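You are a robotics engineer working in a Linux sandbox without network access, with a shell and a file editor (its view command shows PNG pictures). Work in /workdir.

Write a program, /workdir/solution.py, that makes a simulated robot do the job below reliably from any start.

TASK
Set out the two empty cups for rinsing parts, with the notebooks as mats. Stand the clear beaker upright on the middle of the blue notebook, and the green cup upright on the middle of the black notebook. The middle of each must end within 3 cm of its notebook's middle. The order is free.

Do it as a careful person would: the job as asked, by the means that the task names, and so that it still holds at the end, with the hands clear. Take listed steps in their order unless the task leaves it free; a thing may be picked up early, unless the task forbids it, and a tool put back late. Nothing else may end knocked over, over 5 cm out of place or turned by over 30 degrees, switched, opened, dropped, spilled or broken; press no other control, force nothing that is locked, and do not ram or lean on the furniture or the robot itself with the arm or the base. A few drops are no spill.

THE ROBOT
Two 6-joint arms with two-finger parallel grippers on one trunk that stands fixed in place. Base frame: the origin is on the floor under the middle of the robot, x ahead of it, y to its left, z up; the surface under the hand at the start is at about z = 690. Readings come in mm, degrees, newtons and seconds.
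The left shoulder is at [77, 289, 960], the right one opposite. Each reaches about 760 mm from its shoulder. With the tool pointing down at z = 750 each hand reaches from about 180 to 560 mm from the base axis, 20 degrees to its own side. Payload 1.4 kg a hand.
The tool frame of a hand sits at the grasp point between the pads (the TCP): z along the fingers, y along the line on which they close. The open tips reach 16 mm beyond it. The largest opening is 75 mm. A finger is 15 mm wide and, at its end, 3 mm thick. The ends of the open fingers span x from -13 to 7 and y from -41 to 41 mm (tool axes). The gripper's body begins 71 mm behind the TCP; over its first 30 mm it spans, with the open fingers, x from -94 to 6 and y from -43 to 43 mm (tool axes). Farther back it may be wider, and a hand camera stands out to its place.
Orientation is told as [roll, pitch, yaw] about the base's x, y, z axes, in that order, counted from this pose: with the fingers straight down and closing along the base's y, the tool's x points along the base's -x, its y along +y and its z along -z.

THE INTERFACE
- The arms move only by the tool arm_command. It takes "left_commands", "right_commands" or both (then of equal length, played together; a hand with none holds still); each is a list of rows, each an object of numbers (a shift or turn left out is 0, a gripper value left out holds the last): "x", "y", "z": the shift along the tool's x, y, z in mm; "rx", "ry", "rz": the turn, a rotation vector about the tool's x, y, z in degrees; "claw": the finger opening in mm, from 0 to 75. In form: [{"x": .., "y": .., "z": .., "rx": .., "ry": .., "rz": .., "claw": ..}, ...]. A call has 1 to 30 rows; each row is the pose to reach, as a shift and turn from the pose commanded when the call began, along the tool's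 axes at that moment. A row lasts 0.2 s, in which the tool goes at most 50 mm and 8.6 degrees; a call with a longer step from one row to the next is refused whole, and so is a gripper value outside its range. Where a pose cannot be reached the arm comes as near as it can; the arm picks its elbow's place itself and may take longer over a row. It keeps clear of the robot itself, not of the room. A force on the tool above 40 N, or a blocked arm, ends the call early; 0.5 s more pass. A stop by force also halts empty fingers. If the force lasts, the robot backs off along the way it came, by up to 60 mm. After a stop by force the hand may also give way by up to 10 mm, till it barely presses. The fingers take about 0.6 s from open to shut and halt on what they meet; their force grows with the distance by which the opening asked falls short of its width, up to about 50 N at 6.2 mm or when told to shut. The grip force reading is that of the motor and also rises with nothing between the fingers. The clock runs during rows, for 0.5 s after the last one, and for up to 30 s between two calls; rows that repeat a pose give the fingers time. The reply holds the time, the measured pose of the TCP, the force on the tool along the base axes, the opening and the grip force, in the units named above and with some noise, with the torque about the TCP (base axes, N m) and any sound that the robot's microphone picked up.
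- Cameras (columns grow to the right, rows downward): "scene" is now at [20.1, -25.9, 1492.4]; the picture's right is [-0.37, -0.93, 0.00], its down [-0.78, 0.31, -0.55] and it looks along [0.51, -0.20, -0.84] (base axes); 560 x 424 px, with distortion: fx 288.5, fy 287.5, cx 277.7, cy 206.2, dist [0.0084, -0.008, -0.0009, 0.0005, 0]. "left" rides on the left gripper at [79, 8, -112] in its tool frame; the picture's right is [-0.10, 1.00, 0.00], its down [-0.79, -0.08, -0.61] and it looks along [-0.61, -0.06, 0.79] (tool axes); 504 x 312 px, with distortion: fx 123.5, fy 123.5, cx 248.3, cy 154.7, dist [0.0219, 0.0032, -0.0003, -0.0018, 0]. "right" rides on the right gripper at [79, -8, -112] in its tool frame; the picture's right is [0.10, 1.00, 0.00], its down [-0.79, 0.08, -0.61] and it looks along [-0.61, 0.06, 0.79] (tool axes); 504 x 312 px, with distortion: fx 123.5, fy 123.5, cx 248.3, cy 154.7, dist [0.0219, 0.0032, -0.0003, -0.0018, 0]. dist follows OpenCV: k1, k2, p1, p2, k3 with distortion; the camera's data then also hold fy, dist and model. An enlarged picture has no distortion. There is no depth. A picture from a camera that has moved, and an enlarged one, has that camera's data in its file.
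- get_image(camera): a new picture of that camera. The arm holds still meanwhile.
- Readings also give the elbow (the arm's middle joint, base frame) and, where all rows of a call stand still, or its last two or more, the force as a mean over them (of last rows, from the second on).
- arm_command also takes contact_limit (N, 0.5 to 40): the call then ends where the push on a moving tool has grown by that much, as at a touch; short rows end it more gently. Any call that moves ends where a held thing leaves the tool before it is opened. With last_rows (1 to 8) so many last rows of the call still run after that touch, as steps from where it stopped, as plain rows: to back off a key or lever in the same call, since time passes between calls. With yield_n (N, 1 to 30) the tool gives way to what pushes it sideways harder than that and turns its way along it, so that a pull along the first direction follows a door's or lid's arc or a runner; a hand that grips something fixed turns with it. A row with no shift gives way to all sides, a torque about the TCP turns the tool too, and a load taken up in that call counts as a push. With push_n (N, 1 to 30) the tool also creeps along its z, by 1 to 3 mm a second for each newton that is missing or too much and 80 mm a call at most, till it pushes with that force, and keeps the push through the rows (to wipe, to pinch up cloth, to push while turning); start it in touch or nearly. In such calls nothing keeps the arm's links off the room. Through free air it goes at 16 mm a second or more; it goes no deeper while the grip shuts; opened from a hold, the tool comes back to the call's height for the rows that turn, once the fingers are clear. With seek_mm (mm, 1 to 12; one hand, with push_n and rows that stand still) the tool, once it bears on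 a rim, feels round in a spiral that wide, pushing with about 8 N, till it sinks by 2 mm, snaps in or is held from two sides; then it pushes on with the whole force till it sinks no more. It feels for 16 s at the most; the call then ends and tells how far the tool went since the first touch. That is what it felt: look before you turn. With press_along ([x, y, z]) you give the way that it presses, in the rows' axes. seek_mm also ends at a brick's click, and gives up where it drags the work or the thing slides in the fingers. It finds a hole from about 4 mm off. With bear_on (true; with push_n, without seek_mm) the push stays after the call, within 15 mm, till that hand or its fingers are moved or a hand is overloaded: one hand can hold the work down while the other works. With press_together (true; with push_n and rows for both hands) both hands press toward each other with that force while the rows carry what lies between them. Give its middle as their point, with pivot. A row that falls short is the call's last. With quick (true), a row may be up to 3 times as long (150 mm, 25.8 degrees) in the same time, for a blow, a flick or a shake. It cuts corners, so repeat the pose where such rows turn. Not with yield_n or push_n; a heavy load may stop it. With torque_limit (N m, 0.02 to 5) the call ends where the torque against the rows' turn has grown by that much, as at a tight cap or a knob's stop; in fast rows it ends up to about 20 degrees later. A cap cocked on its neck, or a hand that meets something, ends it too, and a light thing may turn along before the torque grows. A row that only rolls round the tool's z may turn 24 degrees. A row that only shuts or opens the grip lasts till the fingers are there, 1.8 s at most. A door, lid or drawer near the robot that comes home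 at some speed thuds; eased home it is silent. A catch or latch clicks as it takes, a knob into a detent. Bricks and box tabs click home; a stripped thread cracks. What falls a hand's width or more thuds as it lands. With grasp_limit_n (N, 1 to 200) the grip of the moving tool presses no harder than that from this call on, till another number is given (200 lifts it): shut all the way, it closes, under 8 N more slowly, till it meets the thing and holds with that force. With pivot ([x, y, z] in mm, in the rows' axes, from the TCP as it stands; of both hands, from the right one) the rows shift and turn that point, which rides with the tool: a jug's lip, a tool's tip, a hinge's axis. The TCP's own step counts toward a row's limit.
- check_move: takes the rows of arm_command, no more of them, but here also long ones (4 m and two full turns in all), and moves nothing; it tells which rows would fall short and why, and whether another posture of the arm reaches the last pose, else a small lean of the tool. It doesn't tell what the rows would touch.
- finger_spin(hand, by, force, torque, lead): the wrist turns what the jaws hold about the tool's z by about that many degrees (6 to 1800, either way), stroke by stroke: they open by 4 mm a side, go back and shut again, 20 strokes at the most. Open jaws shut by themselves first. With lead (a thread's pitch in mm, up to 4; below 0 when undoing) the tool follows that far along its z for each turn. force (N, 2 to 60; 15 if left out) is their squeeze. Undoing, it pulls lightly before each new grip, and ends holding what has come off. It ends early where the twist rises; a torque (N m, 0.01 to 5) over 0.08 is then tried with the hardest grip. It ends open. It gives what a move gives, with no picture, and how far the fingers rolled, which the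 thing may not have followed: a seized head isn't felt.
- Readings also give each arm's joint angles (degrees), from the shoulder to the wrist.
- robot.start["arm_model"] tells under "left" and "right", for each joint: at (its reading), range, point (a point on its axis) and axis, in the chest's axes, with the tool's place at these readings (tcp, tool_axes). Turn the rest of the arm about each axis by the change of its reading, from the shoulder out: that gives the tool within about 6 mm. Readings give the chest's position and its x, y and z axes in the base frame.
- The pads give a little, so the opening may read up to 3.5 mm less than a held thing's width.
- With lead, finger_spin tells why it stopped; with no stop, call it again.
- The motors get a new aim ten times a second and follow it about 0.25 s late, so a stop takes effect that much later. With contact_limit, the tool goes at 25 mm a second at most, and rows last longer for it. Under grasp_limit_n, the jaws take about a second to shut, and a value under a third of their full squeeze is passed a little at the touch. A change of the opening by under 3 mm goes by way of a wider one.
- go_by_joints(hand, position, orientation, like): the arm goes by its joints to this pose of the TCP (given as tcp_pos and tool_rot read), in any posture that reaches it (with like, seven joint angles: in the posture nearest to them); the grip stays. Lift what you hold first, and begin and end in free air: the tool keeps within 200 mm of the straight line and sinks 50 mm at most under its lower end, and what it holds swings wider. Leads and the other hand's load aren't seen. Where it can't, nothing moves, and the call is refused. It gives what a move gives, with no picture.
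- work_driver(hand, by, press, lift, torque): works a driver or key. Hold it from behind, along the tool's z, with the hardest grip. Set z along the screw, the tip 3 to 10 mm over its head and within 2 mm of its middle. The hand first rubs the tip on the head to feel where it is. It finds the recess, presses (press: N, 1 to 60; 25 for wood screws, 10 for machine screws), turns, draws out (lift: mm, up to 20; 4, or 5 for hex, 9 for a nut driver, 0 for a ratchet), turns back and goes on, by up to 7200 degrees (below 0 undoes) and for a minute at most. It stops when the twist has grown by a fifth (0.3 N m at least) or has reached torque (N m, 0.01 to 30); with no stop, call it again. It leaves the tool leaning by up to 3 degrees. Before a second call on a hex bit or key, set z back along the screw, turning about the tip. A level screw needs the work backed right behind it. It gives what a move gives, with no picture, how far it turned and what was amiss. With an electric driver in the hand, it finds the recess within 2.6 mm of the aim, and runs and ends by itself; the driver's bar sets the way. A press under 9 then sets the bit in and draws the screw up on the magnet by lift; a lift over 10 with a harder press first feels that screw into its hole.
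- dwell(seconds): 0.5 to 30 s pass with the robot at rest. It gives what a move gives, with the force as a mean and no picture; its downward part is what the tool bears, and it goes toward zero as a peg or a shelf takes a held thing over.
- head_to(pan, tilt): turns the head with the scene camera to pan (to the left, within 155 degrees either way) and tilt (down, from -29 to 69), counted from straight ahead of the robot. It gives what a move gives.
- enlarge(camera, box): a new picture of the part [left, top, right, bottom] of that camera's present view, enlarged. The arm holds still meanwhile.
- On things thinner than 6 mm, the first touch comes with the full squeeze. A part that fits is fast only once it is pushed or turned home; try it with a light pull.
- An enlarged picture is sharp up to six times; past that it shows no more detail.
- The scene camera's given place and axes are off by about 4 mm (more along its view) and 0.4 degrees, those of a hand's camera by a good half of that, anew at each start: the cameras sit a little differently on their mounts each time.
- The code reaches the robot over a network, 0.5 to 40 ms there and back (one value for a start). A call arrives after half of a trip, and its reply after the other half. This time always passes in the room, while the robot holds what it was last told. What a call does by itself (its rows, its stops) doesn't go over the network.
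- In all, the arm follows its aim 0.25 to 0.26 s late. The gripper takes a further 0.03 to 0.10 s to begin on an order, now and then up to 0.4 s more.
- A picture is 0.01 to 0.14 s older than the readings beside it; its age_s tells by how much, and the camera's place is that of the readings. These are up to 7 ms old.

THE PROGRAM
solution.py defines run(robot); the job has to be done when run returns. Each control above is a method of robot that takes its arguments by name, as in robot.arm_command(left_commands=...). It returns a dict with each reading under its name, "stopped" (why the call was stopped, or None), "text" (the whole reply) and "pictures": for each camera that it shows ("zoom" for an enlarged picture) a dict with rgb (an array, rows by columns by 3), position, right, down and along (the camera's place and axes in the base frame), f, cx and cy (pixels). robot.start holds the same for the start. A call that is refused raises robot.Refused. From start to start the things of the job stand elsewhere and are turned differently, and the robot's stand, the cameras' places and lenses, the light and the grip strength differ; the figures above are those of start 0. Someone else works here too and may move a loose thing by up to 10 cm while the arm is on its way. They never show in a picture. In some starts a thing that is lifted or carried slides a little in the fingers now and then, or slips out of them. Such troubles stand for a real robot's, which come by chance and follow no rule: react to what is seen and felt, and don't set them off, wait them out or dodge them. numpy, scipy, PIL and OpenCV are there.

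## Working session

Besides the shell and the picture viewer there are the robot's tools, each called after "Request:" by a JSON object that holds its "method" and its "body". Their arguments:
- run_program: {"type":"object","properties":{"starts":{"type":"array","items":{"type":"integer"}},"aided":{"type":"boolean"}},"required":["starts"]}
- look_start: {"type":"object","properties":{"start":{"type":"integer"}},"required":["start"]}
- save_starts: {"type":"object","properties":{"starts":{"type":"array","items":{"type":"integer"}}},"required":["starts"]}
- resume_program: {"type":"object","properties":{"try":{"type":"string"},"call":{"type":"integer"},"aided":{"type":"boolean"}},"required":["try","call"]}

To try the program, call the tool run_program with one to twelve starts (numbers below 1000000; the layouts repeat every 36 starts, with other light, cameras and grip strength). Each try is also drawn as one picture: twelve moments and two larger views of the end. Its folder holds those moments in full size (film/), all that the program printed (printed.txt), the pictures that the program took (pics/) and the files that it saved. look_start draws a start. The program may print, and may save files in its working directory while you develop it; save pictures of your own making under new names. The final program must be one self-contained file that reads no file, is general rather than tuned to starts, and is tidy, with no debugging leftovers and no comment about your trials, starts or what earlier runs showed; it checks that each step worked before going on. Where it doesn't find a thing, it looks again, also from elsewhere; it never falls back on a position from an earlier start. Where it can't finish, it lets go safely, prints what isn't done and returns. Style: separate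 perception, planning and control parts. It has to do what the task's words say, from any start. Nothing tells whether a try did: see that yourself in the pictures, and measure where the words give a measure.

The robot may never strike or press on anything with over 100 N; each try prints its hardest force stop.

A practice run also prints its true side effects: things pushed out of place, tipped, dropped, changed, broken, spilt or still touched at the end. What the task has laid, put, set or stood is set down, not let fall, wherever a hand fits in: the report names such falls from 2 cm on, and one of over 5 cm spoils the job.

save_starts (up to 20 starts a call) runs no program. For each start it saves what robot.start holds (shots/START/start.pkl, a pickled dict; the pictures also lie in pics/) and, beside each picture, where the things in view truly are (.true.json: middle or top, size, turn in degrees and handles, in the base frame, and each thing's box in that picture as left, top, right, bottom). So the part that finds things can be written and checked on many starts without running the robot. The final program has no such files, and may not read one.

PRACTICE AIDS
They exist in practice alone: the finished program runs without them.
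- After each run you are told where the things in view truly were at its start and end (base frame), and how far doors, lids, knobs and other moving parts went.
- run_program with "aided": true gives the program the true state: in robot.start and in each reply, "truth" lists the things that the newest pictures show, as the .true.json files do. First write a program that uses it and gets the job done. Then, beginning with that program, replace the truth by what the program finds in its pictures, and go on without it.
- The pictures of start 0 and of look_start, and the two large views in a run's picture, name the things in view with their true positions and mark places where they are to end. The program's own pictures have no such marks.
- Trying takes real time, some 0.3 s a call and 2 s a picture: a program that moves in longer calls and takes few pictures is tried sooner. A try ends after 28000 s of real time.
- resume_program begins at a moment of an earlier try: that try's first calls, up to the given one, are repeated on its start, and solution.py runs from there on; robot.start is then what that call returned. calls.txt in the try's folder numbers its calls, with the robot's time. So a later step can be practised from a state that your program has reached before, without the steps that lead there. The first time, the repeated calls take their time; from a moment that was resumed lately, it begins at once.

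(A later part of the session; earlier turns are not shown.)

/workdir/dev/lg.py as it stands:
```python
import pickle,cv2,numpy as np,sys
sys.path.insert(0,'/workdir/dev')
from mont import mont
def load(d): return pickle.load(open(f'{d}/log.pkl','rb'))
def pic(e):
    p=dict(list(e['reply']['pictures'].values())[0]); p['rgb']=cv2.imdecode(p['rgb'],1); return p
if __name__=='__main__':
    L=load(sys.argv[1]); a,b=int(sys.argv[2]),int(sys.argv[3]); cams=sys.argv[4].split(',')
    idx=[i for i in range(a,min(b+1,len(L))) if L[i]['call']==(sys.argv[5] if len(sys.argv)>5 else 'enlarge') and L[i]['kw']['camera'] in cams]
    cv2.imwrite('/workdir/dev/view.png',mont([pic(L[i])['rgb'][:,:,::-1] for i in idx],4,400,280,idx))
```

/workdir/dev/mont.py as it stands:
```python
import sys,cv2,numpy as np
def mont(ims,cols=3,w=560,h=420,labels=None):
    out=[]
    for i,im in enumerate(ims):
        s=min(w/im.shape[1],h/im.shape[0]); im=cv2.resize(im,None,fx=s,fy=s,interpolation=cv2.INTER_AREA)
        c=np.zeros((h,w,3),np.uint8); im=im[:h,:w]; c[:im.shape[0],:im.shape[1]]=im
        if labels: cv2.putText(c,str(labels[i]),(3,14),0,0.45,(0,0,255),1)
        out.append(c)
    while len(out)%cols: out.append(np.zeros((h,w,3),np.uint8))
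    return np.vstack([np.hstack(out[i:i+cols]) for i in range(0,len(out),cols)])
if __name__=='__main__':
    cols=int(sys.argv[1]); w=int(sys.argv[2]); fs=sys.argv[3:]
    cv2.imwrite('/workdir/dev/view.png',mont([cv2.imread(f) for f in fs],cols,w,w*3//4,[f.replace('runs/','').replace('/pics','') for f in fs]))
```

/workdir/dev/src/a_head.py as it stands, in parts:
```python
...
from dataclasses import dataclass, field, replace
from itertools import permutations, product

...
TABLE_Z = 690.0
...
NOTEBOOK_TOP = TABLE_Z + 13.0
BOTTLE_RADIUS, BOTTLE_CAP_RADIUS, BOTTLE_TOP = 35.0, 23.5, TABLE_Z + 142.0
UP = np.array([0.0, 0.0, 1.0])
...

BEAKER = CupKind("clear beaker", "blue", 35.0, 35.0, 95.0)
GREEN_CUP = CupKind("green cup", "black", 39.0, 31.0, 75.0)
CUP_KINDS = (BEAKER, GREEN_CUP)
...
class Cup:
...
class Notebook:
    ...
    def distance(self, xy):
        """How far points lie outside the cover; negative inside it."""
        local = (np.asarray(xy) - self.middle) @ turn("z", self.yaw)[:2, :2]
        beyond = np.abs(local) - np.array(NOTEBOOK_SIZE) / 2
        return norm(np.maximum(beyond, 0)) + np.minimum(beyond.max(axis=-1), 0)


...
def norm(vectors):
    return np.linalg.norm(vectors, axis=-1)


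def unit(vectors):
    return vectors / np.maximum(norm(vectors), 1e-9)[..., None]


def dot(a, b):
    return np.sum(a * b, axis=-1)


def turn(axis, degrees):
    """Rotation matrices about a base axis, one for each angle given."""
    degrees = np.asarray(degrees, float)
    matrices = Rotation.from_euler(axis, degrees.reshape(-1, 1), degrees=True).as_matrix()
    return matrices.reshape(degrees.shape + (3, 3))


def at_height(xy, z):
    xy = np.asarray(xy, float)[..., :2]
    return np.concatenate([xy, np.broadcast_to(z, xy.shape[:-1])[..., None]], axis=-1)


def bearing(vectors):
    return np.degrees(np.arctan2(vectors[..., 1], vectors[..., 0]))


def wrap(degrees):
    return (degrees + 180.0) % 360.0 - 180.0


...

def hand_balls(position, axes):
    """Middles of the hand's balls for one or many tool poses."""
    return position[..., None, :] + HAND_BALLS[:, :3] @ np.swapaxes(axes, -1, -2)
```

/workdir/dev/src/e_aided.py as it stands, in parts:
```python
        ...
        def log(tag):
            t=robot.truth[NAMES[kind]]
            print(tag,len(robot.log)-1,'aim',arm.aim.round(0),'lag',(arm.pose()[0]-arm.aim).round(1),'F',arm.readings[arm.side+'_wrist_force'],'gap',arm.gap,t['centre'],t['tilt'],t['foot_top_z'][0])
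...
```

```bash
cd /workdir; grep -B1 -A1 MOVED runs/006_start12/out.txt runs/006_start35/out.txt | cut -c1-170; python3 - <<'E'
import sys,glob; sys.path.insert(0,'dev')
from lg import *
for d in ('runs/006_start12','runs/006_start35'):
    L=load(d); last={}
    for i,e in enumerate(L):
        for n,t in e['truth'].items():
            if n in last and np.linalg.norm(np.array(t['centre'])-last[n])>3 and min(e['reply'].get('right_finger_gap',50),e['reply'].get('left_finger_gap',50))>30: print(d,i,e['call'],e['reply'].get('t'),n,last[n],t['centre'],e['reply'].get('right_tcp_pos'))
            last[n]=t['centre']
ims=[];lb=[]
for d in sorted(glob.glob('runs/006*')):
    L=load(d)
    i=[i for i,e in enumerate(L) if e['call']=='enlarge' and e['kw']['camera']!='scene'][0]
    ims.append(pic(L[i])['rgb'][:,:,::-1]); lb.append(d[5:])
cv2.imwrite('dev/view.png',mont(ims,3,504,313,lb))
E
```

```text
runs/006_start12/out.txt-hover 11 aim [ 298. -171.  832.] lag [1.4 1.1 2.8] F [-0.5, -0.7, 0.9] gap 50.0 [303.0, -95.0, 737.0] 0 690.0
runs/006_start12/out.txt:MOVED hover
runs/006_start12/out.txt-hover 16 aim [ 319. -122.  832.] lag [-1.  -1.6  0.1] F [-2.5, -2.6, 0.3] gap 50.0 [303.0, -95.0, 737.0] 0 690.0
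--
runs/006_start35/out.txt-hover 11 aim [ 471. -178.  835.] lag [1.8 0.9 5.4] F [2.6, 1.0, 1.8] gap 50.1 [477.0, -209.0, 737.0] 0 690.0
runs/006_start35/out.txt:MOVED hover
runs/006_start35/out.txt-hover 16 aim [ 469. -181.  836.] lag [1.3 2.5 2.2] F [0.5, 0.4, 0.4] gap 50.1 [430.0, -294.0, 737.0] 0 690.0
runs/006_start35/out.txt:MOVED hover
runs/006_start35/out.txt-hover 21 aim [ 431. -262.  835.] lag [-0.7  1.5 -2.8] F [7.0, 1.5, -2.1] gap 50.1 [430.0, -294.0, 737.0] 0 690.0
runs/006_start12 11 arm_command 13.4 lab beaker [284.0, -142.0, 737.0] [303.0, -95.0, 737.0] [299.4, -169.7, 835.3]
runs/006_start12 54 arm_command 38.0 lab beaker [516.0, -333.0, 753.0] [519.0, -336.0, 750.0] [511.1, -368.4, 786.0]
runs/006_start35 16 arm_command 15.0 lab beaker [475.0, -213.0, 738.0] [430.0, -294.0, 737.0] [470.8, -179.0, 838.2]
runs/006_start35 105 arm_command 71.0 scrap cup [738.0, -95.0, 747.0] [742.0, -99.0, 741.0] [729.5, -127.4, 782.5]
```

View /workdir/dev/view.png

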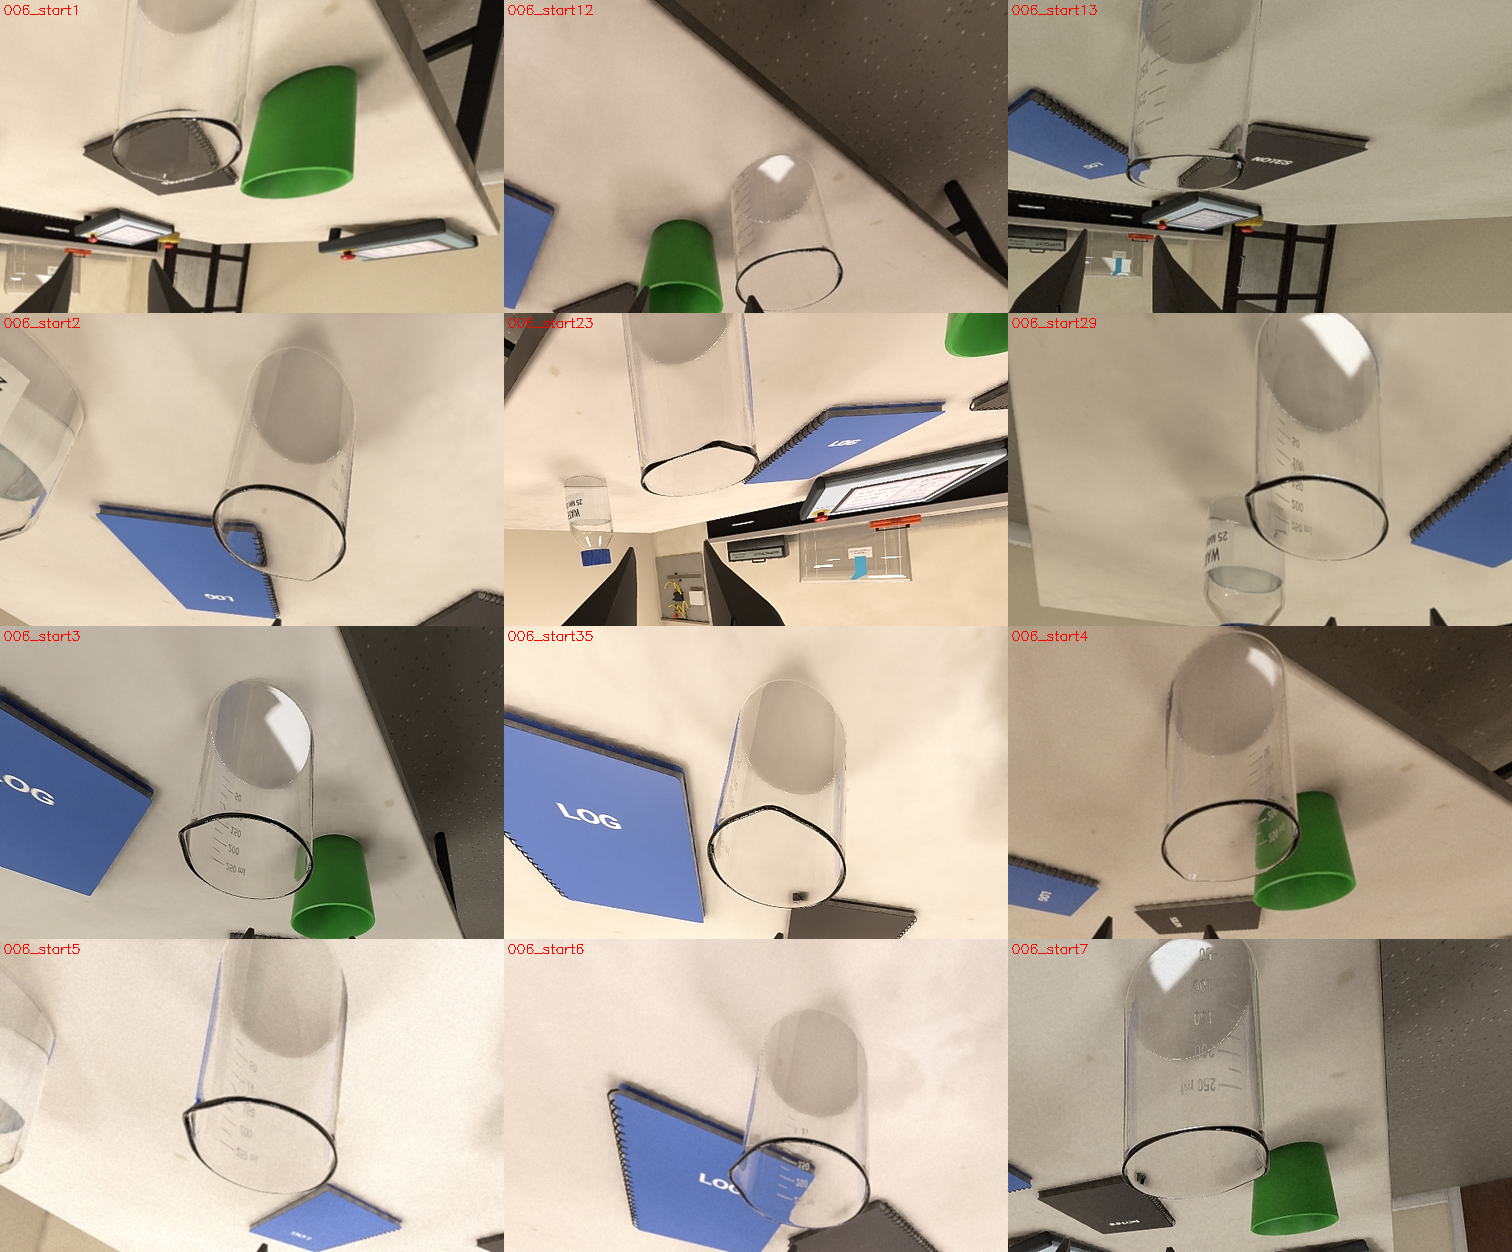

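```bash
cd /workdir; cat > dev/src/b_see.py <<'E'
# ======================================================================================
# Perception
# ======================================================================================

WORK_AREA = np.array([[200.0, -680.0], [980.0, 680.0]])
SEARCH_RADIUS = 140.0   # how far from its last place a thing is looked for first
DIRECTIONS = 8          # lines and edges are sorted by their direction in the picture
GOOD_FIT = 0.5          # share of an outline that has to match


class View:
    """An undistorted picture with its camera, and the cues that are drawn from it."""

    def __init__(self, picture):
        self.rgb = picture["rgb"].astype(np.float32)
        self.eye = np.array(picture["position"], float)
        self.axes = np.array([picture["right"], picture["down"], picture["along"]], float)
        self.focal, self.centre = picture["f"], np.array([picture["cx"], picture["cy"]])
        self.size = np.array(self.rgb.shape[1::-1])
        self.hidden = np.zeros(self.rgb.shape[:2], np.uint8)

    def depth(self, points):
        return np.maximum((points - self.eye) @ self.axes[2], 10.0)

    def project(self, points):
        seen = (points - self.eye) @ self.axes.T
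        return seen[..., :2] * (self.focal / np.maximum(seen[..., 2:], 10.0)) + self.centre

    def pixels(self, uv):
        """Rows and columns at picture points, and whether anything can be seen there."""
        whole = np.rint(uv).astype(np.int32)
        inside = np.clip(whole, 0, self.size - 1)
        rows, columns = inside[..., 1], inside[..., 0]
        in_picture = (rows == whole[..., 1]) & (columns == whole[..., 0])
        return rows, columns, in_picture & (self.hidden[rows, columns] == 0)

    def hide(self, middles, radii):
        """Mark what lies behind these balls as not seen."""
        rays = unit(middles - self.eye)
        first = unit(np.cross(rays, self.axes[1]))
        ring = turn("z", np.arange(0, 360, 20))[:, :2, 0]
        for middle, radius, plane in zip(middles, radii, np.stack([first, np.cross(rays, first)], 1)):
            cv2.fillConvexPoly(self.hidden, self.project(middle + radius * ring @ plane).astype(np.int32), 1)

    @cached_property
    def colours(self):
        """Masks of the green, blue and black pixels, judged against the pale table."""
        smooth = cv2.GaussianBlur(self.rgb, (0, 0), 1.0)
        grey = smooth.mean(axis=2)
        low, high = np.percentile(grey, [70, 92])
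        red, green, blue = cv2.split(smooth / np.median(smooth[(grey >= low) & (grey <= high)], axis=0))
        is_green = green - np.maximum(red, blue) > 0.18 * green + 0.012
        is_blue = blue - red > 0.25 * blue + 0.04
        return {"green": is_green, "blue": is_blue & ~is_green,
                "black": (red + green + blue < 1.85) & ~is_green & ~is_blue}

    def _trace(self, image, length, test):
        """For each direction, the distance in pixels to the nearest pixel that passes the test.
        The test gets a function that gives the image, smoothed along that direction, at an
        offset across it."""
        maps = []
        y, x = np.mgrid[-7:8, -7:8]
        for angle in np.arange(DIRECTIONS) * np.pi / DIRECTIONS:
            cos, sin = np.cos(angle), np.sin(angle)
            kernel = np.exp(-0.5 * (((x * cos + y * sin) / length) ** 2 + ((y * cos - x * sin) / 0.8) ** 2))
            smooth = cv2.filter2D(image, -1, kernel / kernel.sum())

            def across(offset):
                return cv2.warpAffine(smooth, np.array([[1, 0, -sin * offset], [0, 1, cos * offset]]),
                                      smooth.shape[::-1], borderMode=cv2.BORDER_REPLICATE)
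            maps.append(cv2.distanceTransform((~test(across)).astype(np.uint8), cv2.DIST_L2, 5))
        return np.minimum(maps, 1e3)

    @cached_property
    def brightness(self):
        return np.log(self.rgb.mean(axis=2) + 25.0)

    def _edges(self, image, length, contrast):
        def test(across):
            before, here, after = (np.abs(across(step + 1) - across(step - 1)) for step in (-1, 0, 1))
            return (here > contrast) & (here >= np.maximum(before, after))
        return self._trace(image, length, test)

    @cached_property
    def green_edges(self):
        return self._edges(self.colours["green"].astype(np.float32), 3.0, 0.5)

    @cached_property
    def faint_edges(self):
        grain = np.median(np.abs(self.brightness[:, 2:] - self.brightness[:, :-2]))
        return self._edges(self.brightness, 3.5, max(0.018, 2.2 * grain))

    @cached_property
    def dark_lines(self):
        def test(across):
            line = across(0)
            depth = np.maximum(*(np.minimum(across(width), across(-width)) for width in (2.5, 5))) - line
            return (depth > 0.1) & (line <= np.minimum(across(1), across(-1)))
        return self._trace(self.brightness, 2.0, test)


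def outline(cup, middles, axes, eye):
    """Rim, foot and the two sides of a cup at many poses, as curves in space, and for the
    points of rim and foot whether they lie on the silhouette as seen from `eye`."""
    kind = cup.kind
    rise = dot(eye - middles, axes)
    toward = eye - middles - rise[:, None] * axes
    first = unit(toward)[:, None]
    second = np.cross(axes[:, None], first)

    def radius(level):
        return kind.foot_radius + (level + 0.5) * (kind.rim_radius - kind.foot_radius)

    def spokes(angles):
        return np.cos(angles)[..., None] * first + np.sin(angles)[..., None] * second

    def wall(directions, level):
        return middles[:, None] + level * kind.height * axes[:, None] + radius(level) * directions

    angles = np.linspace(-np.pi, np.pi, 33)
    graze = np.arccos(np.clip(radius(rise / kind.height) / norm(toward), -1, 1))[:, None]
    around = spokes(angles)
    rim, foot = wall(around, 0.5), wall(around, -0.5)
    if cup.spout is not None:
        rim = rim + around * spout_bulge(around @ cup.spout)[..., None]
    levels = np.linspace(-0.45, 0.45, 9)[:, None]
    facing = np.abs(angles[1:] + angles[:-1]) / 2 < graze
    return (rim, foot, wall(spokes(graze), levels), wall(spokes(-graze), levels),
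            facing != (rise[:, None] > kind.height / 2), facing != (rise[:, None] < -kind.height / 2))


def spout_bulge(cosine):
    """How far the beaker's rim stands out, by the cosine of the angle from its spout."""
    return 5.0 * np.maximum(1 - np.degrees(np.arccos(np.clip(cosine, -1, 1))) / 22.0, 0)


def match_outline(view, cup, middles, axes, tolerance):
    """For many poses of a cup: the share of its outline that the picture bears out to within
    about `tolerance` mm, and the share that could be seen at all."""
    rim, foot, left, right, rim_outermost, foot_outermost = outline(cup, middles, axes, view.eye)
    if cup.kind is BEAKER:
        parts = [(rim, view.dark_lines, 1.0), (foot, view.faint_edges, 0.25),
                 (left, view.faint_edges, 0.8), (right, view.faint_edges, 0.8)]
    else:
        parts = [(rim, view.green_edges, rim_outermost), (foot, view.green_edges, foot_outermost),
                 (left, view.green_edges, 1.0), (right, view.green_edges, 1.0)]
    slack = np.maximum(tolerance * view.focal / view.depth(middles), 1.5)[:, None]
    matched = seen = total = 0.0
    for curve, distances, weight in parts:
        uv = view.project(curve)
        direction = np.rint(bearing(np.diff(uv, axis=1)) * DIRECTIONS / 180).astype(int) % DIRECTIONS
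        rows, columns, visible = view.pixels((uv[:, 1:] + uv[:, :-1]) / 2)
        closeness = np.exp(-0.5 * (distances[direction, rows, columns] / slack) ** 2)
        matched = matched + np.sum(weight * visible * closeness, axis=1)
        seen = seen + np.sum(weight * visible, axis=1)
        total = total + np.sum(weight * np.ones(visible.shape), axis=1)
    return matched / total, seen / total


def best_pose(view, cup, to_pose, seeds, spread, penalty=lambda values: 0.0):
    """Search from the best few seeds for the values whose pose fits the picture best.
    Returns the Cup at that pose and how well it fits, from 0 to 1."""
    def rate(values, tolerance):
        matched, seen = match_outline(view, cup, *to_pose(values), tolerance)
        return matched + 0.35 * (1 - seen) - penalty(values)

    ratings = np.concatenate([rate(seeds[first:first + 4000], 3.5) for first in range(0, len(seeds), 4000)])
    generator, results = np.random.default_rng(0), []
    for _ in range(4):
        mean, covariance = seeds[np.argmax(ratings)], np.diag(np.square(spread))
        ratings[norm((seeds - mean) / spread) < 3.0] = -np.inf
        for tolerance in np.geomspace(3.5, 1.0, 9):
            values = generator.multivariate_normal(mean, covariance, 250)
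            elite = values[np.argsort(-rate(values, tolerance))[:25]]
            mean, covariance = elite.mean(axis=0), 0.15 * covariance + 1.2 * np.cov(elite.T)
        results.append(mean)
    results = np.array(results)
    middles, axes = to_pose(results[[np.argmax(rate(results, 1.2))]])
    matched, seen = match_outline(view, cup, middles, axes, 1.2)
    return replace(cup, middle=middles[0], axis=axes[0]), matched[0] / max(seen[0], 0.65)


def leaning(leans):
    """Unit vectors that lean from the vertical by (toward x, toward y) degrees."""
    angle = np.radians(norm(leans))
    return at_height(unit(leans) * np.sin(angle)[..., None], np.cos(angle))


def lean_of(axis):
    return unit(axis[:2]) * np.degrees(np.arccos(np.clip(axis[2], -1, 1)))


def grid(*ranges):
    return np.stack(np.meshgrid(*ranges, indexing="ij"), axis=-1)


def search_area(near, step, radius=SEARCH_RADIUS):
    """A grid of table points round `near`, or over the whole work area."""
    low, high = WORK_AREA if near is None else (near[:2] - radius, near[:2] + radius)
    return grid(np.arange(low[0], high[0], step), np.arange(low[1], high[1], step))


def find_resting_cup(view, cup, notebooks, near, radius=SEARCH_RADIUS, leans=((0.0, 0.0),)):
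    """Fit a cup that rests on the table or on a notebook, in a view from the head."""
    kind = cup.kind

    def to_pose(values):
        axes = leaning(values[:, 2:])
        lowest = values[:, :2] - axes[:, :2] * kind.height / 2
        on_book = np.any([book.distance(lowest) < 0 for book in notebooks.values()], axis=0)
        rise = kind.foot_radius * norm(axes[:, :2]) + kind.height / 2 * axes[:, 2]
        return at_height(values[:, :2], np.where(on_book, NOTEBOOK_TOP, TABLE_Z) + rise), axes

    places = search_area(near, 5.0, radius).reshape(-1, 2)
    if kind is GREEN_CUP:
        rows, columns, _ = view.pixels(view.project(at_height(places, TABLE_Z + 42.0)))
        places = places[view.colours["green"][rows, columns]]
    if not len(places):
        return cup, 0.0
    seeds = np.concatenate([np.hstack([places, np.broadcast_to(lean, places.shape)]) for lean in leans])
    return best_pose(view, cup, to_pose, seeds, np.array([4.0, 4.0, 4.0, 4.0]))


def find_cup_in_space(view, cup, reach, lean_spread):
    """Fit a cup within about `reach` mm of its expected pose, in a view from a hand."""
    def to_pose(values):
        axes = leaning(lean_of(cup.axis) + values[:, 3:])
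        return cup.rim + values[:, :3] - axes * cup.kind.height / 2, axes

    def penalty(values):
        return 0.03 * (norm(values[:, :3]) / reach) ** 2 + 0.01 * (norm(values[:, 3:]) / lean_spread) ** 2

    shifts, leans = np.linspace(-reach, reach, 11), np.array([-1.0, 0.0, 1.0]) * lean_spread
    seeds = grid(shifts, shifts, shifts, leans, leans).reshape(-1, 5)
    return best_pose(view, cup, to_pose, seeds, np.array([3.0, 3.0, 3.0, *[lean_spread / 2] * 2]), penalty)


def find_spout(view, cup):
    """The direction in which an upright beaker's rim stands out."""
    directions = turn("z", np.arange(0.0, 360.0, 6.0))[:, :, 0]
    matches = [match_outline(view, replace(cup, spout=direction), cup.middle[None], cup.axis[None], 1.0)[0]
               for direction in directions]
    return directions[np.argmax(matches)]


def find_notebook(view, colour, last=None):
    """Fit a notebook's cover to the pixels of its colour. Returns the Notebook, the share of
    the cover that bears it out, and by how much that beats the pose `last`."""
    step, half = 2.5, np.arange(-62, 63)
    places = search_area(None if last is None else last.middle, step, SEARCH_RADIUS + 160.0)
    rows, columns, visible = view.pixels(view.project(at_height(places, NOTEBOOK_TOP - 3.0)))
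    visible &= ~view.colours["green"][rows, columns]
    coloured = (view.colours[colour][rows, columns] & visible).astype(np.float32)
    other = visible.astype(np.float32) - coloured
    moved = 0.0 if last is None else norm(places - last.middle)
    best, highest = None, -np.inf
    for yaw in np.arange(0.0, 180.0, 3.0):
        gap = Notebook(np.zeros(2), yaw).distance(step * grid(half, half))
        cover, border = gap < 0, (gap > 8) & (gap < 24)
        cover, border = cover / cover.sum(), border / border.sum()
        support = (cv2.filter2D(coloured, -1, cover - border, borderType=cv2.BORDER_REPLICATE)
                   - cv2.filter2D(other, -1, cover, borderType=cv2.BORDER_REPLICATE))
        support = support - 2e-4 * moved - (moved > SEARCH_RADIUS)
        peak = np.unravel_index(np.argmax(support), support.shape)
        if support[peak] > highest:
            best, highest = Notebook(places[peak], yaw), support[peak]
    return best, highest


def find_bottle(view, notebooks):
    """The rinse bottle's place from its blue cap, or None."""
    step = 2.5
    caps = at_height(search_area(None, step), BOTTLE_TOP - 10.0)
    rows, columns, visible = view.pixels(view.project(caps))
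    blue = view.colours["blue"][rows, columns] & visible
    if "blue" in notebooks:
        behind = view.eye + (caps - view.eye) * (view.eye[2] - NOTEBOOK_TOP) / (view.eye[2] - caps[..., 2:])
        blue &= notebooks["blue"].distance(behind[..., :2]) > 8.0
    apart = step * norm(grid(np.arange(-20, 21), np.arange(-20, 21)))
    disc, border = apart < BOTTLE_CAP_RADIUS + 2.0, (apart > 38.0) & (apart < 50.0)
    support = cv2.filter2D(blue.astype(np.float32), -1, disc / disc.sum() - 2 * border / border.sum())
    peak = np.unravel_index(np.argmax(support), support.shape)
    return caps[peak][:2] if support[peak] > 0.5 else None


def join_tiles(tiles):
    """One picture out of enlargements that the same camera took side by side."""
    focal = tiles[0]["f"]
    scales = np.array([[focal / tile["f"]] for tile in tiles])
    lows = -np.array([[tile["cx"], tile["cy"]] for tile in tiles]) * scales
    highs = lows + (np.array([tile["rgb"].shape[1::-1] for tile in tiles]) - 1) * scales
    low, high = np.array([lows[:, 0].min(), lows[:, 1].max()]), np.array([highs[:, 0].max(), highs[:, 1].min()])
    width, height = (high - low).astype(int)
    rgb = np.zeros((height, width, 3), np.uint8)
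    for tile, (scale,), corner in zip(tiles, scales, lows - low):
        placed = cv2.warpAffine(tile["rgb"], np.c_[scale * np.eye(2), corner], (width, height),
                                borderMode=cv2.BORDER_REPLICATE)
        rgb[:, int(corner[0]):] = placed[:, int(corner[0]):]
    return dict(tiles[0], rgb=rgb, cx=-low[0], cy=-low[1])


E
sed -i 's/^from itertools/from functools import cached_property\nfrom itertools/' dev/src/a_head.py
cat > dev/tsee.py <<'E'
import sys,glob,time; sys.path.insert(0,'dev')
from lg import *
exec(open('dev/src/a_head.py').read()+open('dev/src/b_see.py').read())
np.set_printoptions(precision=0,suppress=True)
NAMES={BEAKER:'lab beaker',GREEN_CUP:'scrap cup'}
def I(v): return ','.join('%d'%round(x) for x in np.atleast_1d(v))
def draw(view,cup,im=None,col=(0,0,255)):
    if im is None: im=view.rgb[:,:,::-1].astype(np.uint8).copy()
    for c in outline(cup,cup.middle[None],cup.axis[None],view.eye)[:4]:
        for p in view.project(c[0]): cv2.circle(im,tuple(np.rint(p).astype(int)),1,col,-1)
    return im
if __name__=='__main__':
  ims=[];lb=[]
  for d in sorted(glob.glob(sys.argv[1])):
    L=load(d)
    S=[e for e in L if e['call']=='enlarge' and 'survey' in e['stack']]
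    for k in (0,8):
        t0=time.time()
        v=View(join_tiles([pic(S[k]),pic(S[k+1])])); T=S[k]['truth']; books={}; out=d[9:]
        for c,n in (('blue','log book'),('black','notebook')):
            b,q=find_notebook(v,c); books[c]=b; out+=f" {c} {I(b.middle-T[n]['centre'][:2])} {q:.2f}"
        b=find_bottle(v,books); out+=' bot '+('None' if b is None else I(b-T['rinse bottle cap']['centre'][:2]))
        for j,kind in enumerate(CUP_KINDS):
            t=T[NAMES[kind]]
            c,q=find_resting_cup(v,Cup(kind,np.zeros(3)),books,None)
            v2=View(pic(S[k+2+j])); c2,q2=find_resting_cup(v2,c,books,c.middle,20)
            out+=f" | {q:.2f} {I(c2.middle-t['centre'])} ln {I(lean_of(c2.axis))} {q2:.2f}"
            if kind is BEAKER: c2.spout=find_spout(v2,c2); out+=' sp '+I(wrap(bearing(c2.spout)-t['yaw']-180))
            ims.append(draw(v2,c2)[40:380,100:460]); lb.append(d[9:])
        print(out,round(time.time()-t0,1))
  cv2.imwrite('dev/view.png',mont(ims[:12],4,360,340,lb))
E
python3 dev/tsee.py 'runs/006*'
```

```text
start1 blue 17,-2 0.96 black 8,-4 0.96 bot 12,-6 | 0.89 8,-5,1 ln 0,1 0.83 sp 5 | 0.87 8,-4,1 ln 4,0 0.78 4.1
start1 blue 17,-2 0.95 black 6,-2 0.73 bot 12,-6 | 0.89 9,-5,1 ln -1,1 0.87 sp -4 | 0.88 5,-2,5 ln 10,2 0.79 4.3
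start12 blue -12,7 0.90 black -12,3 0.96 bot -12,8 | 0.84 -8,4,1 ln 1,-1 0.78 sp 13 | 0.93 -9,2,1 ln 2,-1 0.83 4.4
start12 blue -12,7 0.50 black -12,3 0.73 bot -10,6 | 0.88 -11,3,1 ln 0,0 0.81 sp -4 | 0.90 -13,1,3 ln 7,-1 0.86 4.2
start13 blue -5,-1 0.93 black -10,1 0.96 bot -8,2 | 0.87 -6,1,1 ln 0,0 0.79 sp -9 | 0.92 -6,0,1 ln 3,1 0.89 4.1
start13 blue -5,-1 0.70 black -12,1 0.67 bot -8,2 | 0.92 -11,0,1 ln 0,0 0.90 sp 30 | 0.85 -11,0,5 ln 11,0 0.80 4.3
start2 blue -1,-12 0.93 black 0,-6 0.96 bot 0,-4 | 0.85 -3,-6,1 ln 1,1 0.78 sp -9 | 0.91 1,-5,1 ln 3,1 0.80 4.1
start2 blue -1,-9 0.74 black -2,-6 0.73 bot 0,-4 | 0.92 -2,-8,1 ln -1,1 0.88 sp -5 | 0.86 -3,-6,3 ln 8,2 0.80 3.8
start23 blue 6,6 0.95 black 0,2 0.95 bot 5,2 | 0.87 2,0,1 ln 0,1 0.81 sp 10 | 0.93 1,2,2 ln 4,2 0.86 3.8
start23 blue 6,6 0.80 black -2,0 0.65 bot 5,2 | 0.94 3,0,1 ln -1,1 0.86 sp 3 | 0.80 -3,0,4 ln 7,5 0.66 3.8
start29 blue -4,2 0.93 black -12,-7 0.95 bot -8,0 | 0.88 -5,-1,1 ln 0,0 0.84 sp 7 | 0.96 -8,-3,1 ln 3,2 0.93 4.1
start29 blue -4,2 0.78 black -12,-7 0.69 bot -5,0 | 0.91 -8,0,1 ln 0,0 0.85 sp -5 | 0.84 -12,-5,4 ln 7,5 0.79 3.8
start3 blue -3,10 0.94 black -8,7 0.96 bot 5,6 | 0.78 -1,5,1 ln 1,1 0.75 sp -9 | 0.91 -3,3,1 ln 3,0 0.93 3.7
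start3 blue -3,10 0.76 black -10,2 0.72 bot 5,6 | 0.93 -1,9,1 ln 0,0 0.89 sp -5 | 0.85 -11,4,4 ln 9,2 0.83 3.9
start35 blue -4,2 0.88 black -8,-5 0.95 bot -5,5 | 0.84 -2,-1,1 ln 0,0 0.78 sp 72 | 0.87 -1,-4,1 ln 1,2 0.76 3.8
start35 blue -4,2 0.54 black -11,-5 0.73 bot -5,5 | 0.86 -5,1,1 ln 0,-1 0.80 sp 18 | 0.95 -8,-4,3 ln 6,-1 0.90 3.7
start4 blue -4,-2 0.91 black -14,-3 0.95 bot -8,-1 | 0.82 -9,-2,1 ln 0,0 0.80 sp -1 | 0.91 -8,-2,1 ln 4,0 0.84 3.5
start4 blue -4,-2 0.70 black -14,-6 0.70 bot -8,-1 | 0.87 -11,-1,1 ln 0,0 0.87 sp 2 | 0.85 -12,-2,4 ln 10,-1 0.79 3.5
start5 blue 4,-4 0.93 black -2,-2 0.96 bot 8,-3 | 0.84 6,0,1 ln -1,0 0.81 sp 2 | 0.87 5,-3,2 ln -5,2 0.75 3.4
start5 blue 1,-1 0.64 black -4,-2 0.72 bot 8,-3 | 0.92 5,1,1 ln 0,0 0.91 sp 5 | 0.88 -3,-1,4 ln 9,4 0.81 3.5
start6 blue 1,3 0.91 black 1,0 0.96 bot -2,0 | 0.88 -1,2,1 ln 0,-1 0.82 sp 0 | 0.90 0,1,2 ln 4,0 0.71 3.6
start6 blue 1,3 0.73 black -2,0 0.74 bot -2,0 | 0.91 -1,0,1 ln 0,0 0.87 sp 8 | 0.86 -3,-1,4 ln 9,2 0.79 3.6
start7 blue 1,0 0.92 black 1,-2 0.96 bot 8,5 | 0.78 5,1,1 ln 1,-1 0.71 sp -45 | 0.90 4,-2,0 ln 2,0 0.83 3.7
start7 blue 1,0 0.74 black -2,-2 0.73 bot 8,5 | 0.88 1,1,1 ln 1,1 0.83 sp -8 | 0.92 -2,-2,2 ln 5,2 0.91 3.8
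```

View /workdir/dev/view.png

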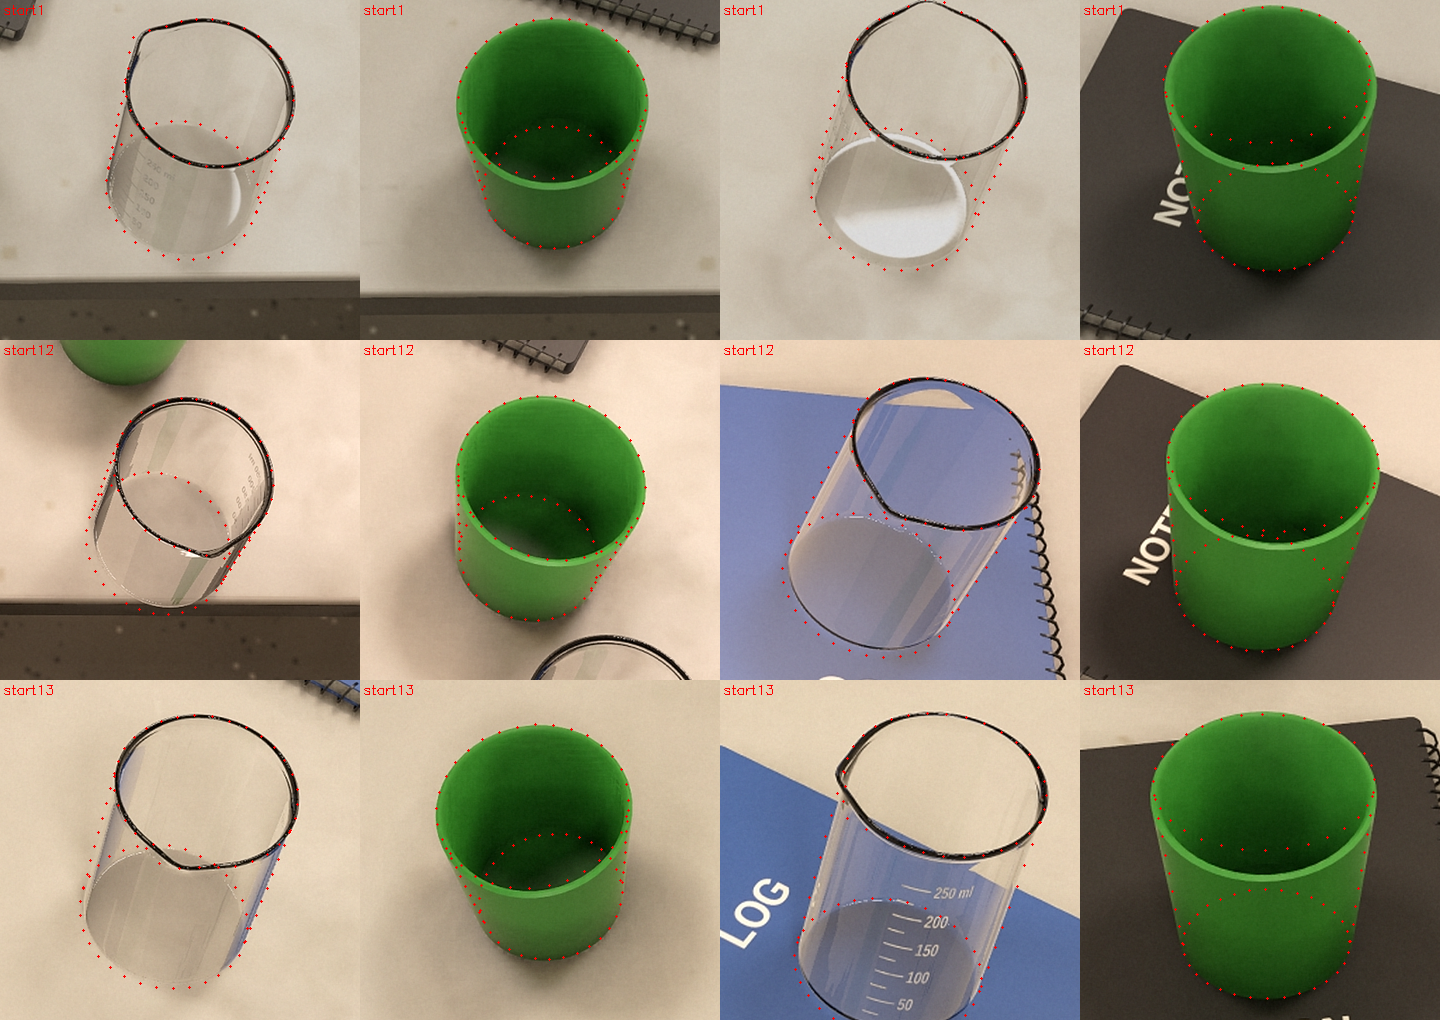

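```bash
cd /workdir; cat > dev/tcal.py <<'E'
import sys; sys.argv=['x','none']
exec(open('dev/tsee.py').read().split("if __name__")[0])
from scipy.optimize import minimize
data={0:[],1:[]}
for d in sorted(glob.glob('runs/00[56]*')):
    L=load(d)
    S=[e for e in L if e['call']=='enlarge' and 'survey' in e['stack']]
    v=View(join_tiles([pic(S[0]),pic(S[1])])); T=S[0]['truth']
    sm=cv2.GaussianBlur(v.rgb,(0,0),1); g=sm.mean(2); lo,hi=np.percentile(g,[70,92]); ref=np.median(sm[(g>=lo)&(g<=hi)],axis=0); sm=sm/ref
    out=d[9:]+' '+I(ref)
    for n in ('log book','notebook'):
        pts=np.array(T[n]['centre'])+at_height(grid(np.arange(-55,56,5.),np.arange(-85,86,5.)),7.)@turn('z',T[n]['yaw']).T
        r,c,_=v.pixels(v.project(pts)); px=sm[r,c].reshape(-1,3)
        out+=f" | {n} lum {I(100*np.percentile(px.mean(1),[10,90]))} b-r/b {I(100*np.percentile((px[:,2]-px[:,0])/px[:,2],[10,90]))} b-g/b {I(100*np.percentile((px[:,2]-px[:,1])/px[:,2],[10,90]))}"
    print(out)
    for k in (0,8):
        for j,kind in enumerate(CUP_KINDS):
            t=S[k]['truth'][NAMES[kind]]; v2=View(pic(S[k+2+j]))
            data[j].append((v2,np.array(t['centre'])))
for j in (0,1):
    res=[]
    for v,c in data[j][::3]:
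        k0=CUP_KINDS[j]
        BEAKER=CUP_KINDS[0]
        tp=lambda x:(at_height(x,c[2]),np.tile(UP,(len(x),1)))
        cup,q=best_pose(v,Cup(k0,c),tp,search_area(c,3,20).reshape(-1,2),np.array([3.,3.]))
        sp=find_spout(v,cup) if j==0 else None
        def f(x):
            global BEAKER
            k=replace(k0,rim_radius=x[2],foot_radius=x[3],height=x[4])
            if j==0: BEAKER=k
            return -match_outline(v,Cup(k,c,spout=sp),*tp(x[None,:2]),1.2)[0][0]
        x0=np.r_[cup.middle[:2],k0.rim_radius,k0.foot_radius-(2 if j==0 else 0),k0.height]
        r=minimize(f,x0,method='Nelder-Mead',options=dict(initial_simplex=np.vstack([x0,x0+1.5*np.eye(5)])))
        res.append(np.r_[r.x[2:],-r.fun])
    print(k0.name,[round(x,2) for x in np.median(res,0)],[round(x,2) for x in np.std(res,0)])
E
python3 dev/tcal.py
```

```text
start0 210,202,185 | log book lum 62,66 b-r/b 51,56 b-g/b 36,39 | notebook lum 29,32 b-r/b -2,1 b-g/b 0,3
start30 228,215,198 | log book lum 63,65 b-r/b 52,55 b-g/b 38,39 | notebook lum 32,36 b-r/b -10,-6 b-g/b -3,0
start1 202,191,173 | log book lum 67,72 b-r/b 44,51 b-g/b 33,37 | notebook lum 34,42 b-r/b -9,-5 b-g/b -4,-1
start12 237,212,187 | log book lum 68,77 b-r/b 37,46 b-g/b 28,34 | notebook lum 32,44 b-r/b -9,-4 b-g/b -2,1
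start13 226,207,180 | log book lum 62,65 b-r/b 52,57 b-g/b 37,40 | notebook lum 29,32 b-r/b -10,-6 b-g/b -5,-1
start2 218,202,182 | log book lum 64,68 b-r/b 45,54 b-g/b 34,38 | notebook lum 32,38 b-r/b -5,-1 b-g/b -1,2
start23 235,216,196 | log book lum 61,62 b-r/b 54,57 b-g/b 38,40 | notebook lum 35,40 b-r/b -5,-2 b-g/b -1,1
start29 222,203,174 | log book lum 57,59 b-r/b 58,60 b-g/b 42,43 | notebook lum 33,44 b-r/b -1,2 b-g/b 1,3
start3 193,187,177 | log book lum 65,74 b-r/b 43,54 b-g/b 32,38 | notebook lum 30,35 b-r/b -3,1 b-g/b -1,2
start35 236,219,196 | log book lum 68,74 b-r/b 38,47 b-g/b 29,35 | notebook lum 34,39 b-r/b -17,-11 b-g/b -6,-2
start4 206,198,178 | log book lum 63,67 b-r/b 48,53 b-g/b 35,38 | notebook lum 30,34 b-r/b -9,-6 b-g/b -3,0
start5 241,227,208 | log book lum 65,70 b-r/b 46,51 b-g/b 34,37 | notebook lum 35,41 b-r/b -13,-8 b-g/b -4,-1
start6 245,238,217 | log book lum 63,69 b-r/b 46,53 b-g/b 34,38 | notebook lum 35,39 b-r/b -8,-5 b-g/b -2,1
start7 213,203,185 | log book lum 59,64 b-r/b 53,58 b-g/b 38,41 | notebook lum 31,35 b-r/b -5,-2 b-g/b -1,1
clear beaker [np.float64(34.5), np.float64(32.9), np.float64(94.94), np.float64(0.94)] [np.float64(0.25), np.float64(0.48), np.float64(0.61), np.float64(0.02)]
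green cup [np.float64(39.95), np.float64(31.6), np.float64(76.27), np.float64(0.94)] [np.float64(0.35), np.float64(0.92), np.float64(0.9), np.float64(0.09)]
```

```bash
cd /workdir; python3 - <<'E'
s=open('dev/src/a_head.py').read()
s=s.replace('35.0, 35.0, 95.0','34.5, 33.0, 95.0').replace('39.0, 31.0, 75.0','40.0, 31.5, 76.0')
open('dev/src/a_head.py','w').write(s)
s=open('dev/src/b_see.py').read()
s=s.replace("0.25 * blue + 0.04","0.18 * blue + 0.04")
s=s.replace("""                 (left, view.green_edges, 1.0), (right, view.green_edges, 1.0)]""","""                 (left, view.green_edges, 1.0), (right, view.green_edges, 1.0),
                 (rim, view.faint_edges, 0.4 * ~rim_outermost)]""")
s=s.replace("5.0 * np.maximum(1 - np.degrees(np.arccos(np.clip(cosine, -1, 1))) / 22.0, 0)","4.0 * np.maximum(1 - np.degrees(np.arccos(np.clip(cosine, -1, 1))) / 22.0, 0)")
open('dev/src/b_see.py','w').write(s)
E
cat > dev/thand.py <<'E'
import sys
exec(open('dev/tsee.py').read().split("if __name__")[0])
ims=[];lb=[]
for d in sorted(glob.glob(sys.argv[1])):
    L=load(d)
    S=[i for i,e in enumerate(L) if e['call']=='enlarge' and 'survey' in e['stack']]
    for j,kind in enumerate(CUP_KINDS):
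        out=d[9:]+' '+kind.name[:1]
        for i in range(S[4*j],S[4*j+4]):
            e=L[i]
            if e['call']!='enlarge' or e['kw']['camera']=='scene': continue
            t=e['truth'][NAMES[kind]]; v=View(pic(e))
            c0=Cup(kind,np.array(t['centre'])+[6,-6,0],spout=turn('z',t['yaw']+180)[:,0] if j==0 else None)
            c,q=find_cup_in_space(v,c0,25,4)
            out+=f" | {I(c.rim-t['centre']-UP*kind.height/2)} ({I(lean_of(c.axis))}/{t['tilt']}) {q*100:.0f}"
            if q<0.55: ims.append(draw(v,c)); lb.append(f'{d[9:]} {i} {q:.2f}')
        print(out)
cv2.imwrite('dev/view.png',mont(ims[:12],4,400,250,lb))
E
time python3 dev/thand.py 'runs/006*'
```

```text
start1 c | 3,-4,-11 (3,1/0) 70 | 3,-6,-11 (1,-1/0) 76 | 5,-3,-10 (3,0/2) 67
start1 g | -6,-17,14 (1,5/0) 88 | -9,-10,12 (1,6/0) 83 | -13,-13,12 (-5,-1/8) 80 | -8,-6,16 (-6,0/6) 76 | -9,-7,14 (-6,0/6) 77 | -4,-3,14 (-1,5/0) 74
start12 c | 4,2,-2 (-1,0/0) 80 | 3,3,0 (-1,0/0) 93 | 1,4,0 (-1,1/0) 83 | 2,1,0 (-1,-3/4) 77 | 0,-2,-2 (-4,-1/5) 70 | -2,-3,-2 (-3,-1/5) 72 | 3,0,-2 (0,1/0) 78
start12 g | 2,3,-2 (2,3/0) 93 | 0,3,-3 (0,1/0) 88 | 2,0,-1 (2,-2/3) 78 | 1,1,-1 (0,-2/3) 74 | 0,1,0 (1,-2/3) 73 | 0,4,0 (0,2/0) 71
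start13 c | 7,3,14 (-4,-1/0) 72 | 3,2,14 (-4,0/0) 59 | 0,2,14 (-9,-3/8) 74 | 8,0,14 (-6,3/10) 73 | 2,-2,12 (-11,3/12) 77 | 3,-3,15 (-6,2/2) 76
start13 g | -1,-6,2 (2,2/0) 93 | 2,-5,1 (4,1/0) 86 | 1,-3,1 (2,1/1) 81 | 5,-1,2 (1,1/2) 82 | 3,0,1 (0,2/3) 80 | 7,-1,0 (4,2/0) 81
start2 c | 4,3,-4 (1,-1/0) 86 | 6,1,-5 (1,-1/0) 79 | 6,4,-4 (1,1/2) 82 | 3,-2,-1 (-1,1/2) 66 | 1,-1,-2 (-3,0/2) 68 | 5,-4,-2 (0,-2/0) 63
start2 g | 1,-5,0 (5,0/0) 93 | 4,-3,-2 (4,1/0) 88 | 5,-1,-1 (6,2/3) 82 | 6,2,0 (5,2/2) 73 | 5,3,-1 (4,3/2) 75 | 5,1,0 (5,0/0) 79
start23 c | 0,-14,11 (-2,4/0) 77 | 0,-9,11 (0,5/0) 70 | 1,-11,11 (-1,3/2) 67 | 17,-4,6 (-4,7/16) 76 | 5,-3,5 (-4,7/17) 75 | -1,0,13 (-5,9/7) 82
start23 g | 4,-6,10 (0,1/0) 91 | 1,-5,7 (0,0/0) 89 | -2,-2,9 (-4,3/2) 82 | 3,4,10 (-2,-1/3) 83 | 1,5,10 (-4,-1/4) 81 | 5,6,10 (1,1/0) 84
start29 c | 6,1,-8 (0,-1/0) 84 | 7,-3,-8 (0,-1/0) 69 | 14,-10,-15 (9,-9/3) 76 | 11,1,15 (0,-3/3) 63 | 6,5,-9 (-2,2/5) 62 | 21,-9,-15 (8,-7/0) 68
start29 g | -2,-1,-8 (2,0/0) 91 | 1,-3,-9 (3,-1/0) 84 | 2,0,-8 (4,3/5) 78 | -1,2,-6 (2,3/4) 77 | -3,2,-5 (1,3/5) 71 | 0,-2,-7 (4,-1/0) 76
start3 c | 5,5,0 (-2,1/0) 93 | 4,9,0 (-2,1/0) 74 | 7,9,-1 (1,1/3) 69 | 5,3,1 (-5,1/3) 73 | 3,3,-1 (-8,1/7) 74 | 7,5,1 (-1,2/0) 76
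start3 g | -1,-4,7 (2,1/0) 95 | -2,-1,6 (1,3/0) 85 | 0,0,7 (2,1/2) 86 | -3,4,6 (-5,2/4) 74 | -4,4,5 (-5,2/5) 72 | 0,3,5 (1,1/0) 78
start35 c | 6,9,5 (-3,0/0) 88 | 3,5,4 (-3,1/0) 69 | 3,1,6 (-3,1/0) 85 | 2,2,4 (-3,1/0) 81 | 6,4,4 (-1,3/3) 77 | 3,2,6 (-2,3/1) 74 | 1,2,4 (-3,2/1) 75 | 3,1,5 (-3,1/0) 80
start35 g | 0,10,6 (-2,0/0) 95 | -3,10,5 (-1,1/0) 90 | -3,7,6 (-4,-3/5) 80 | -2,6,8 (-6,2/12) 78 | -3,6,8 (-7,2/13) 78 | 2,5,8 (1,1/0) 84
start4 c | 4,0,-3 (-2,1/0) 76 | 5,4,-5 (0,2/0) 76 | 6,2,-4 (0,0/2) 69 | 13,1,-11 (3,2/2) 67 | 2,0,5 (4,3/2) 68 | 9,2,-9 (0,4/0) 63
start4 g | 7,7,2 (0,1/0) 92 | 6,9,0 (1,2/0) 82 | 6,10,1 (2,1/1) 82 | 8,7,1 (2,1/2) 80 | 6,6,1 (1,0/2) 79 | 6,8,1 (1,3/0) 79
start5 c | -2,2,0 (0,0/0) 83 | 9,0,-6 (8,-1/0) 73 | 6,1,-4 (5,0/2) 71 | 3,-1,8 (5,0/3) 78 | 1,-2,5 (4,-1/4) 79 | -1,-1,8 (4,-1/0) 84
start5 g | 2,6,-3 (1,0/0) 90 | 3,4,-3 (2,-1/0) 85 | 6,5,-1 (6,-2/5) 78 | 2,8,-3 (4,3/4) 73 | 1,8,-4 (4,4/3) 77 | 0,5,-4 (2,0/0) 78
start6 c | 3,11,9 (-4,-1/0) 79 | 1,10,7 (-3,-1/0) 73 | 2,13,9 (-3,2/2) 74 | 27,-29,25 (2,1/1) 78 | 1,9,26 (1,1/1) 69 | -2,9,11 (-5,0/0) 69
start6 g | -1,-1,0 (2,-3/0) 95 | -2,-2,-1 (0,-1/0) 85 | -1,0,0 (2,1/3) 77 | -3,-2,3 (1,2/3) 71 | -5,-1,1 (-1,3/4) 72 | -5,-4,2 (0,-1/0) 78
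start7 c | 2,3,6 (-4,0/0) 79 | 0,9,3 (-2,2/0) 77 | 2,7,4 (0,1/4) 79 | 1,5,6 (-1,1/3) 75 | 0,3,6 (-2,0/3) 75 | 1,4,7 (-2,3/0) 77
start7 g | 2,2,-4 (2,-1/0) 90 | 5,0,-4 (3,-1/0) 84 | 3,-1,-3 (2,-4/3) 83 | 2,-2,-3 (1,-4/4) 82 | 0,-1,-4 (0,-4/4) 80 | 2,1,-4 (2,-1/0) 82Traceback (most recent call last):
  File "/workdir/dev/thand.py", line 18, in <module>
    cv2.imwrite('dev/view.png',mont(ims[:12],4,400,250,lb))
                               ~~~~^^^^^^^^^^^^^^^^^^^^^^^
  File "/workdir/dev/mont.py", line 10, in mont
    return np.vstack([np.hstack(out[i:i+cols]) for i in range(0,len(out),cols)])
           ~~~~~~~~~^^^^^^^^^^^^^^^^^^^^^^^^^^^^^^^^^^^^^^^^^^^^^^^^^^^^^^^^^^^^
    return _nx.concatenate(arrs, 0, dtype=dtype, casting=casting)
           ~~~~~~~~~~~~~~~^^^^^^^^^^^^^^^^^^^^^^^^^^^^^^^^^^^^^^^
ValueError: need at least one array to concatenate

real	1m6.919s
user	1m10.792s
sys	0m3.416s
```

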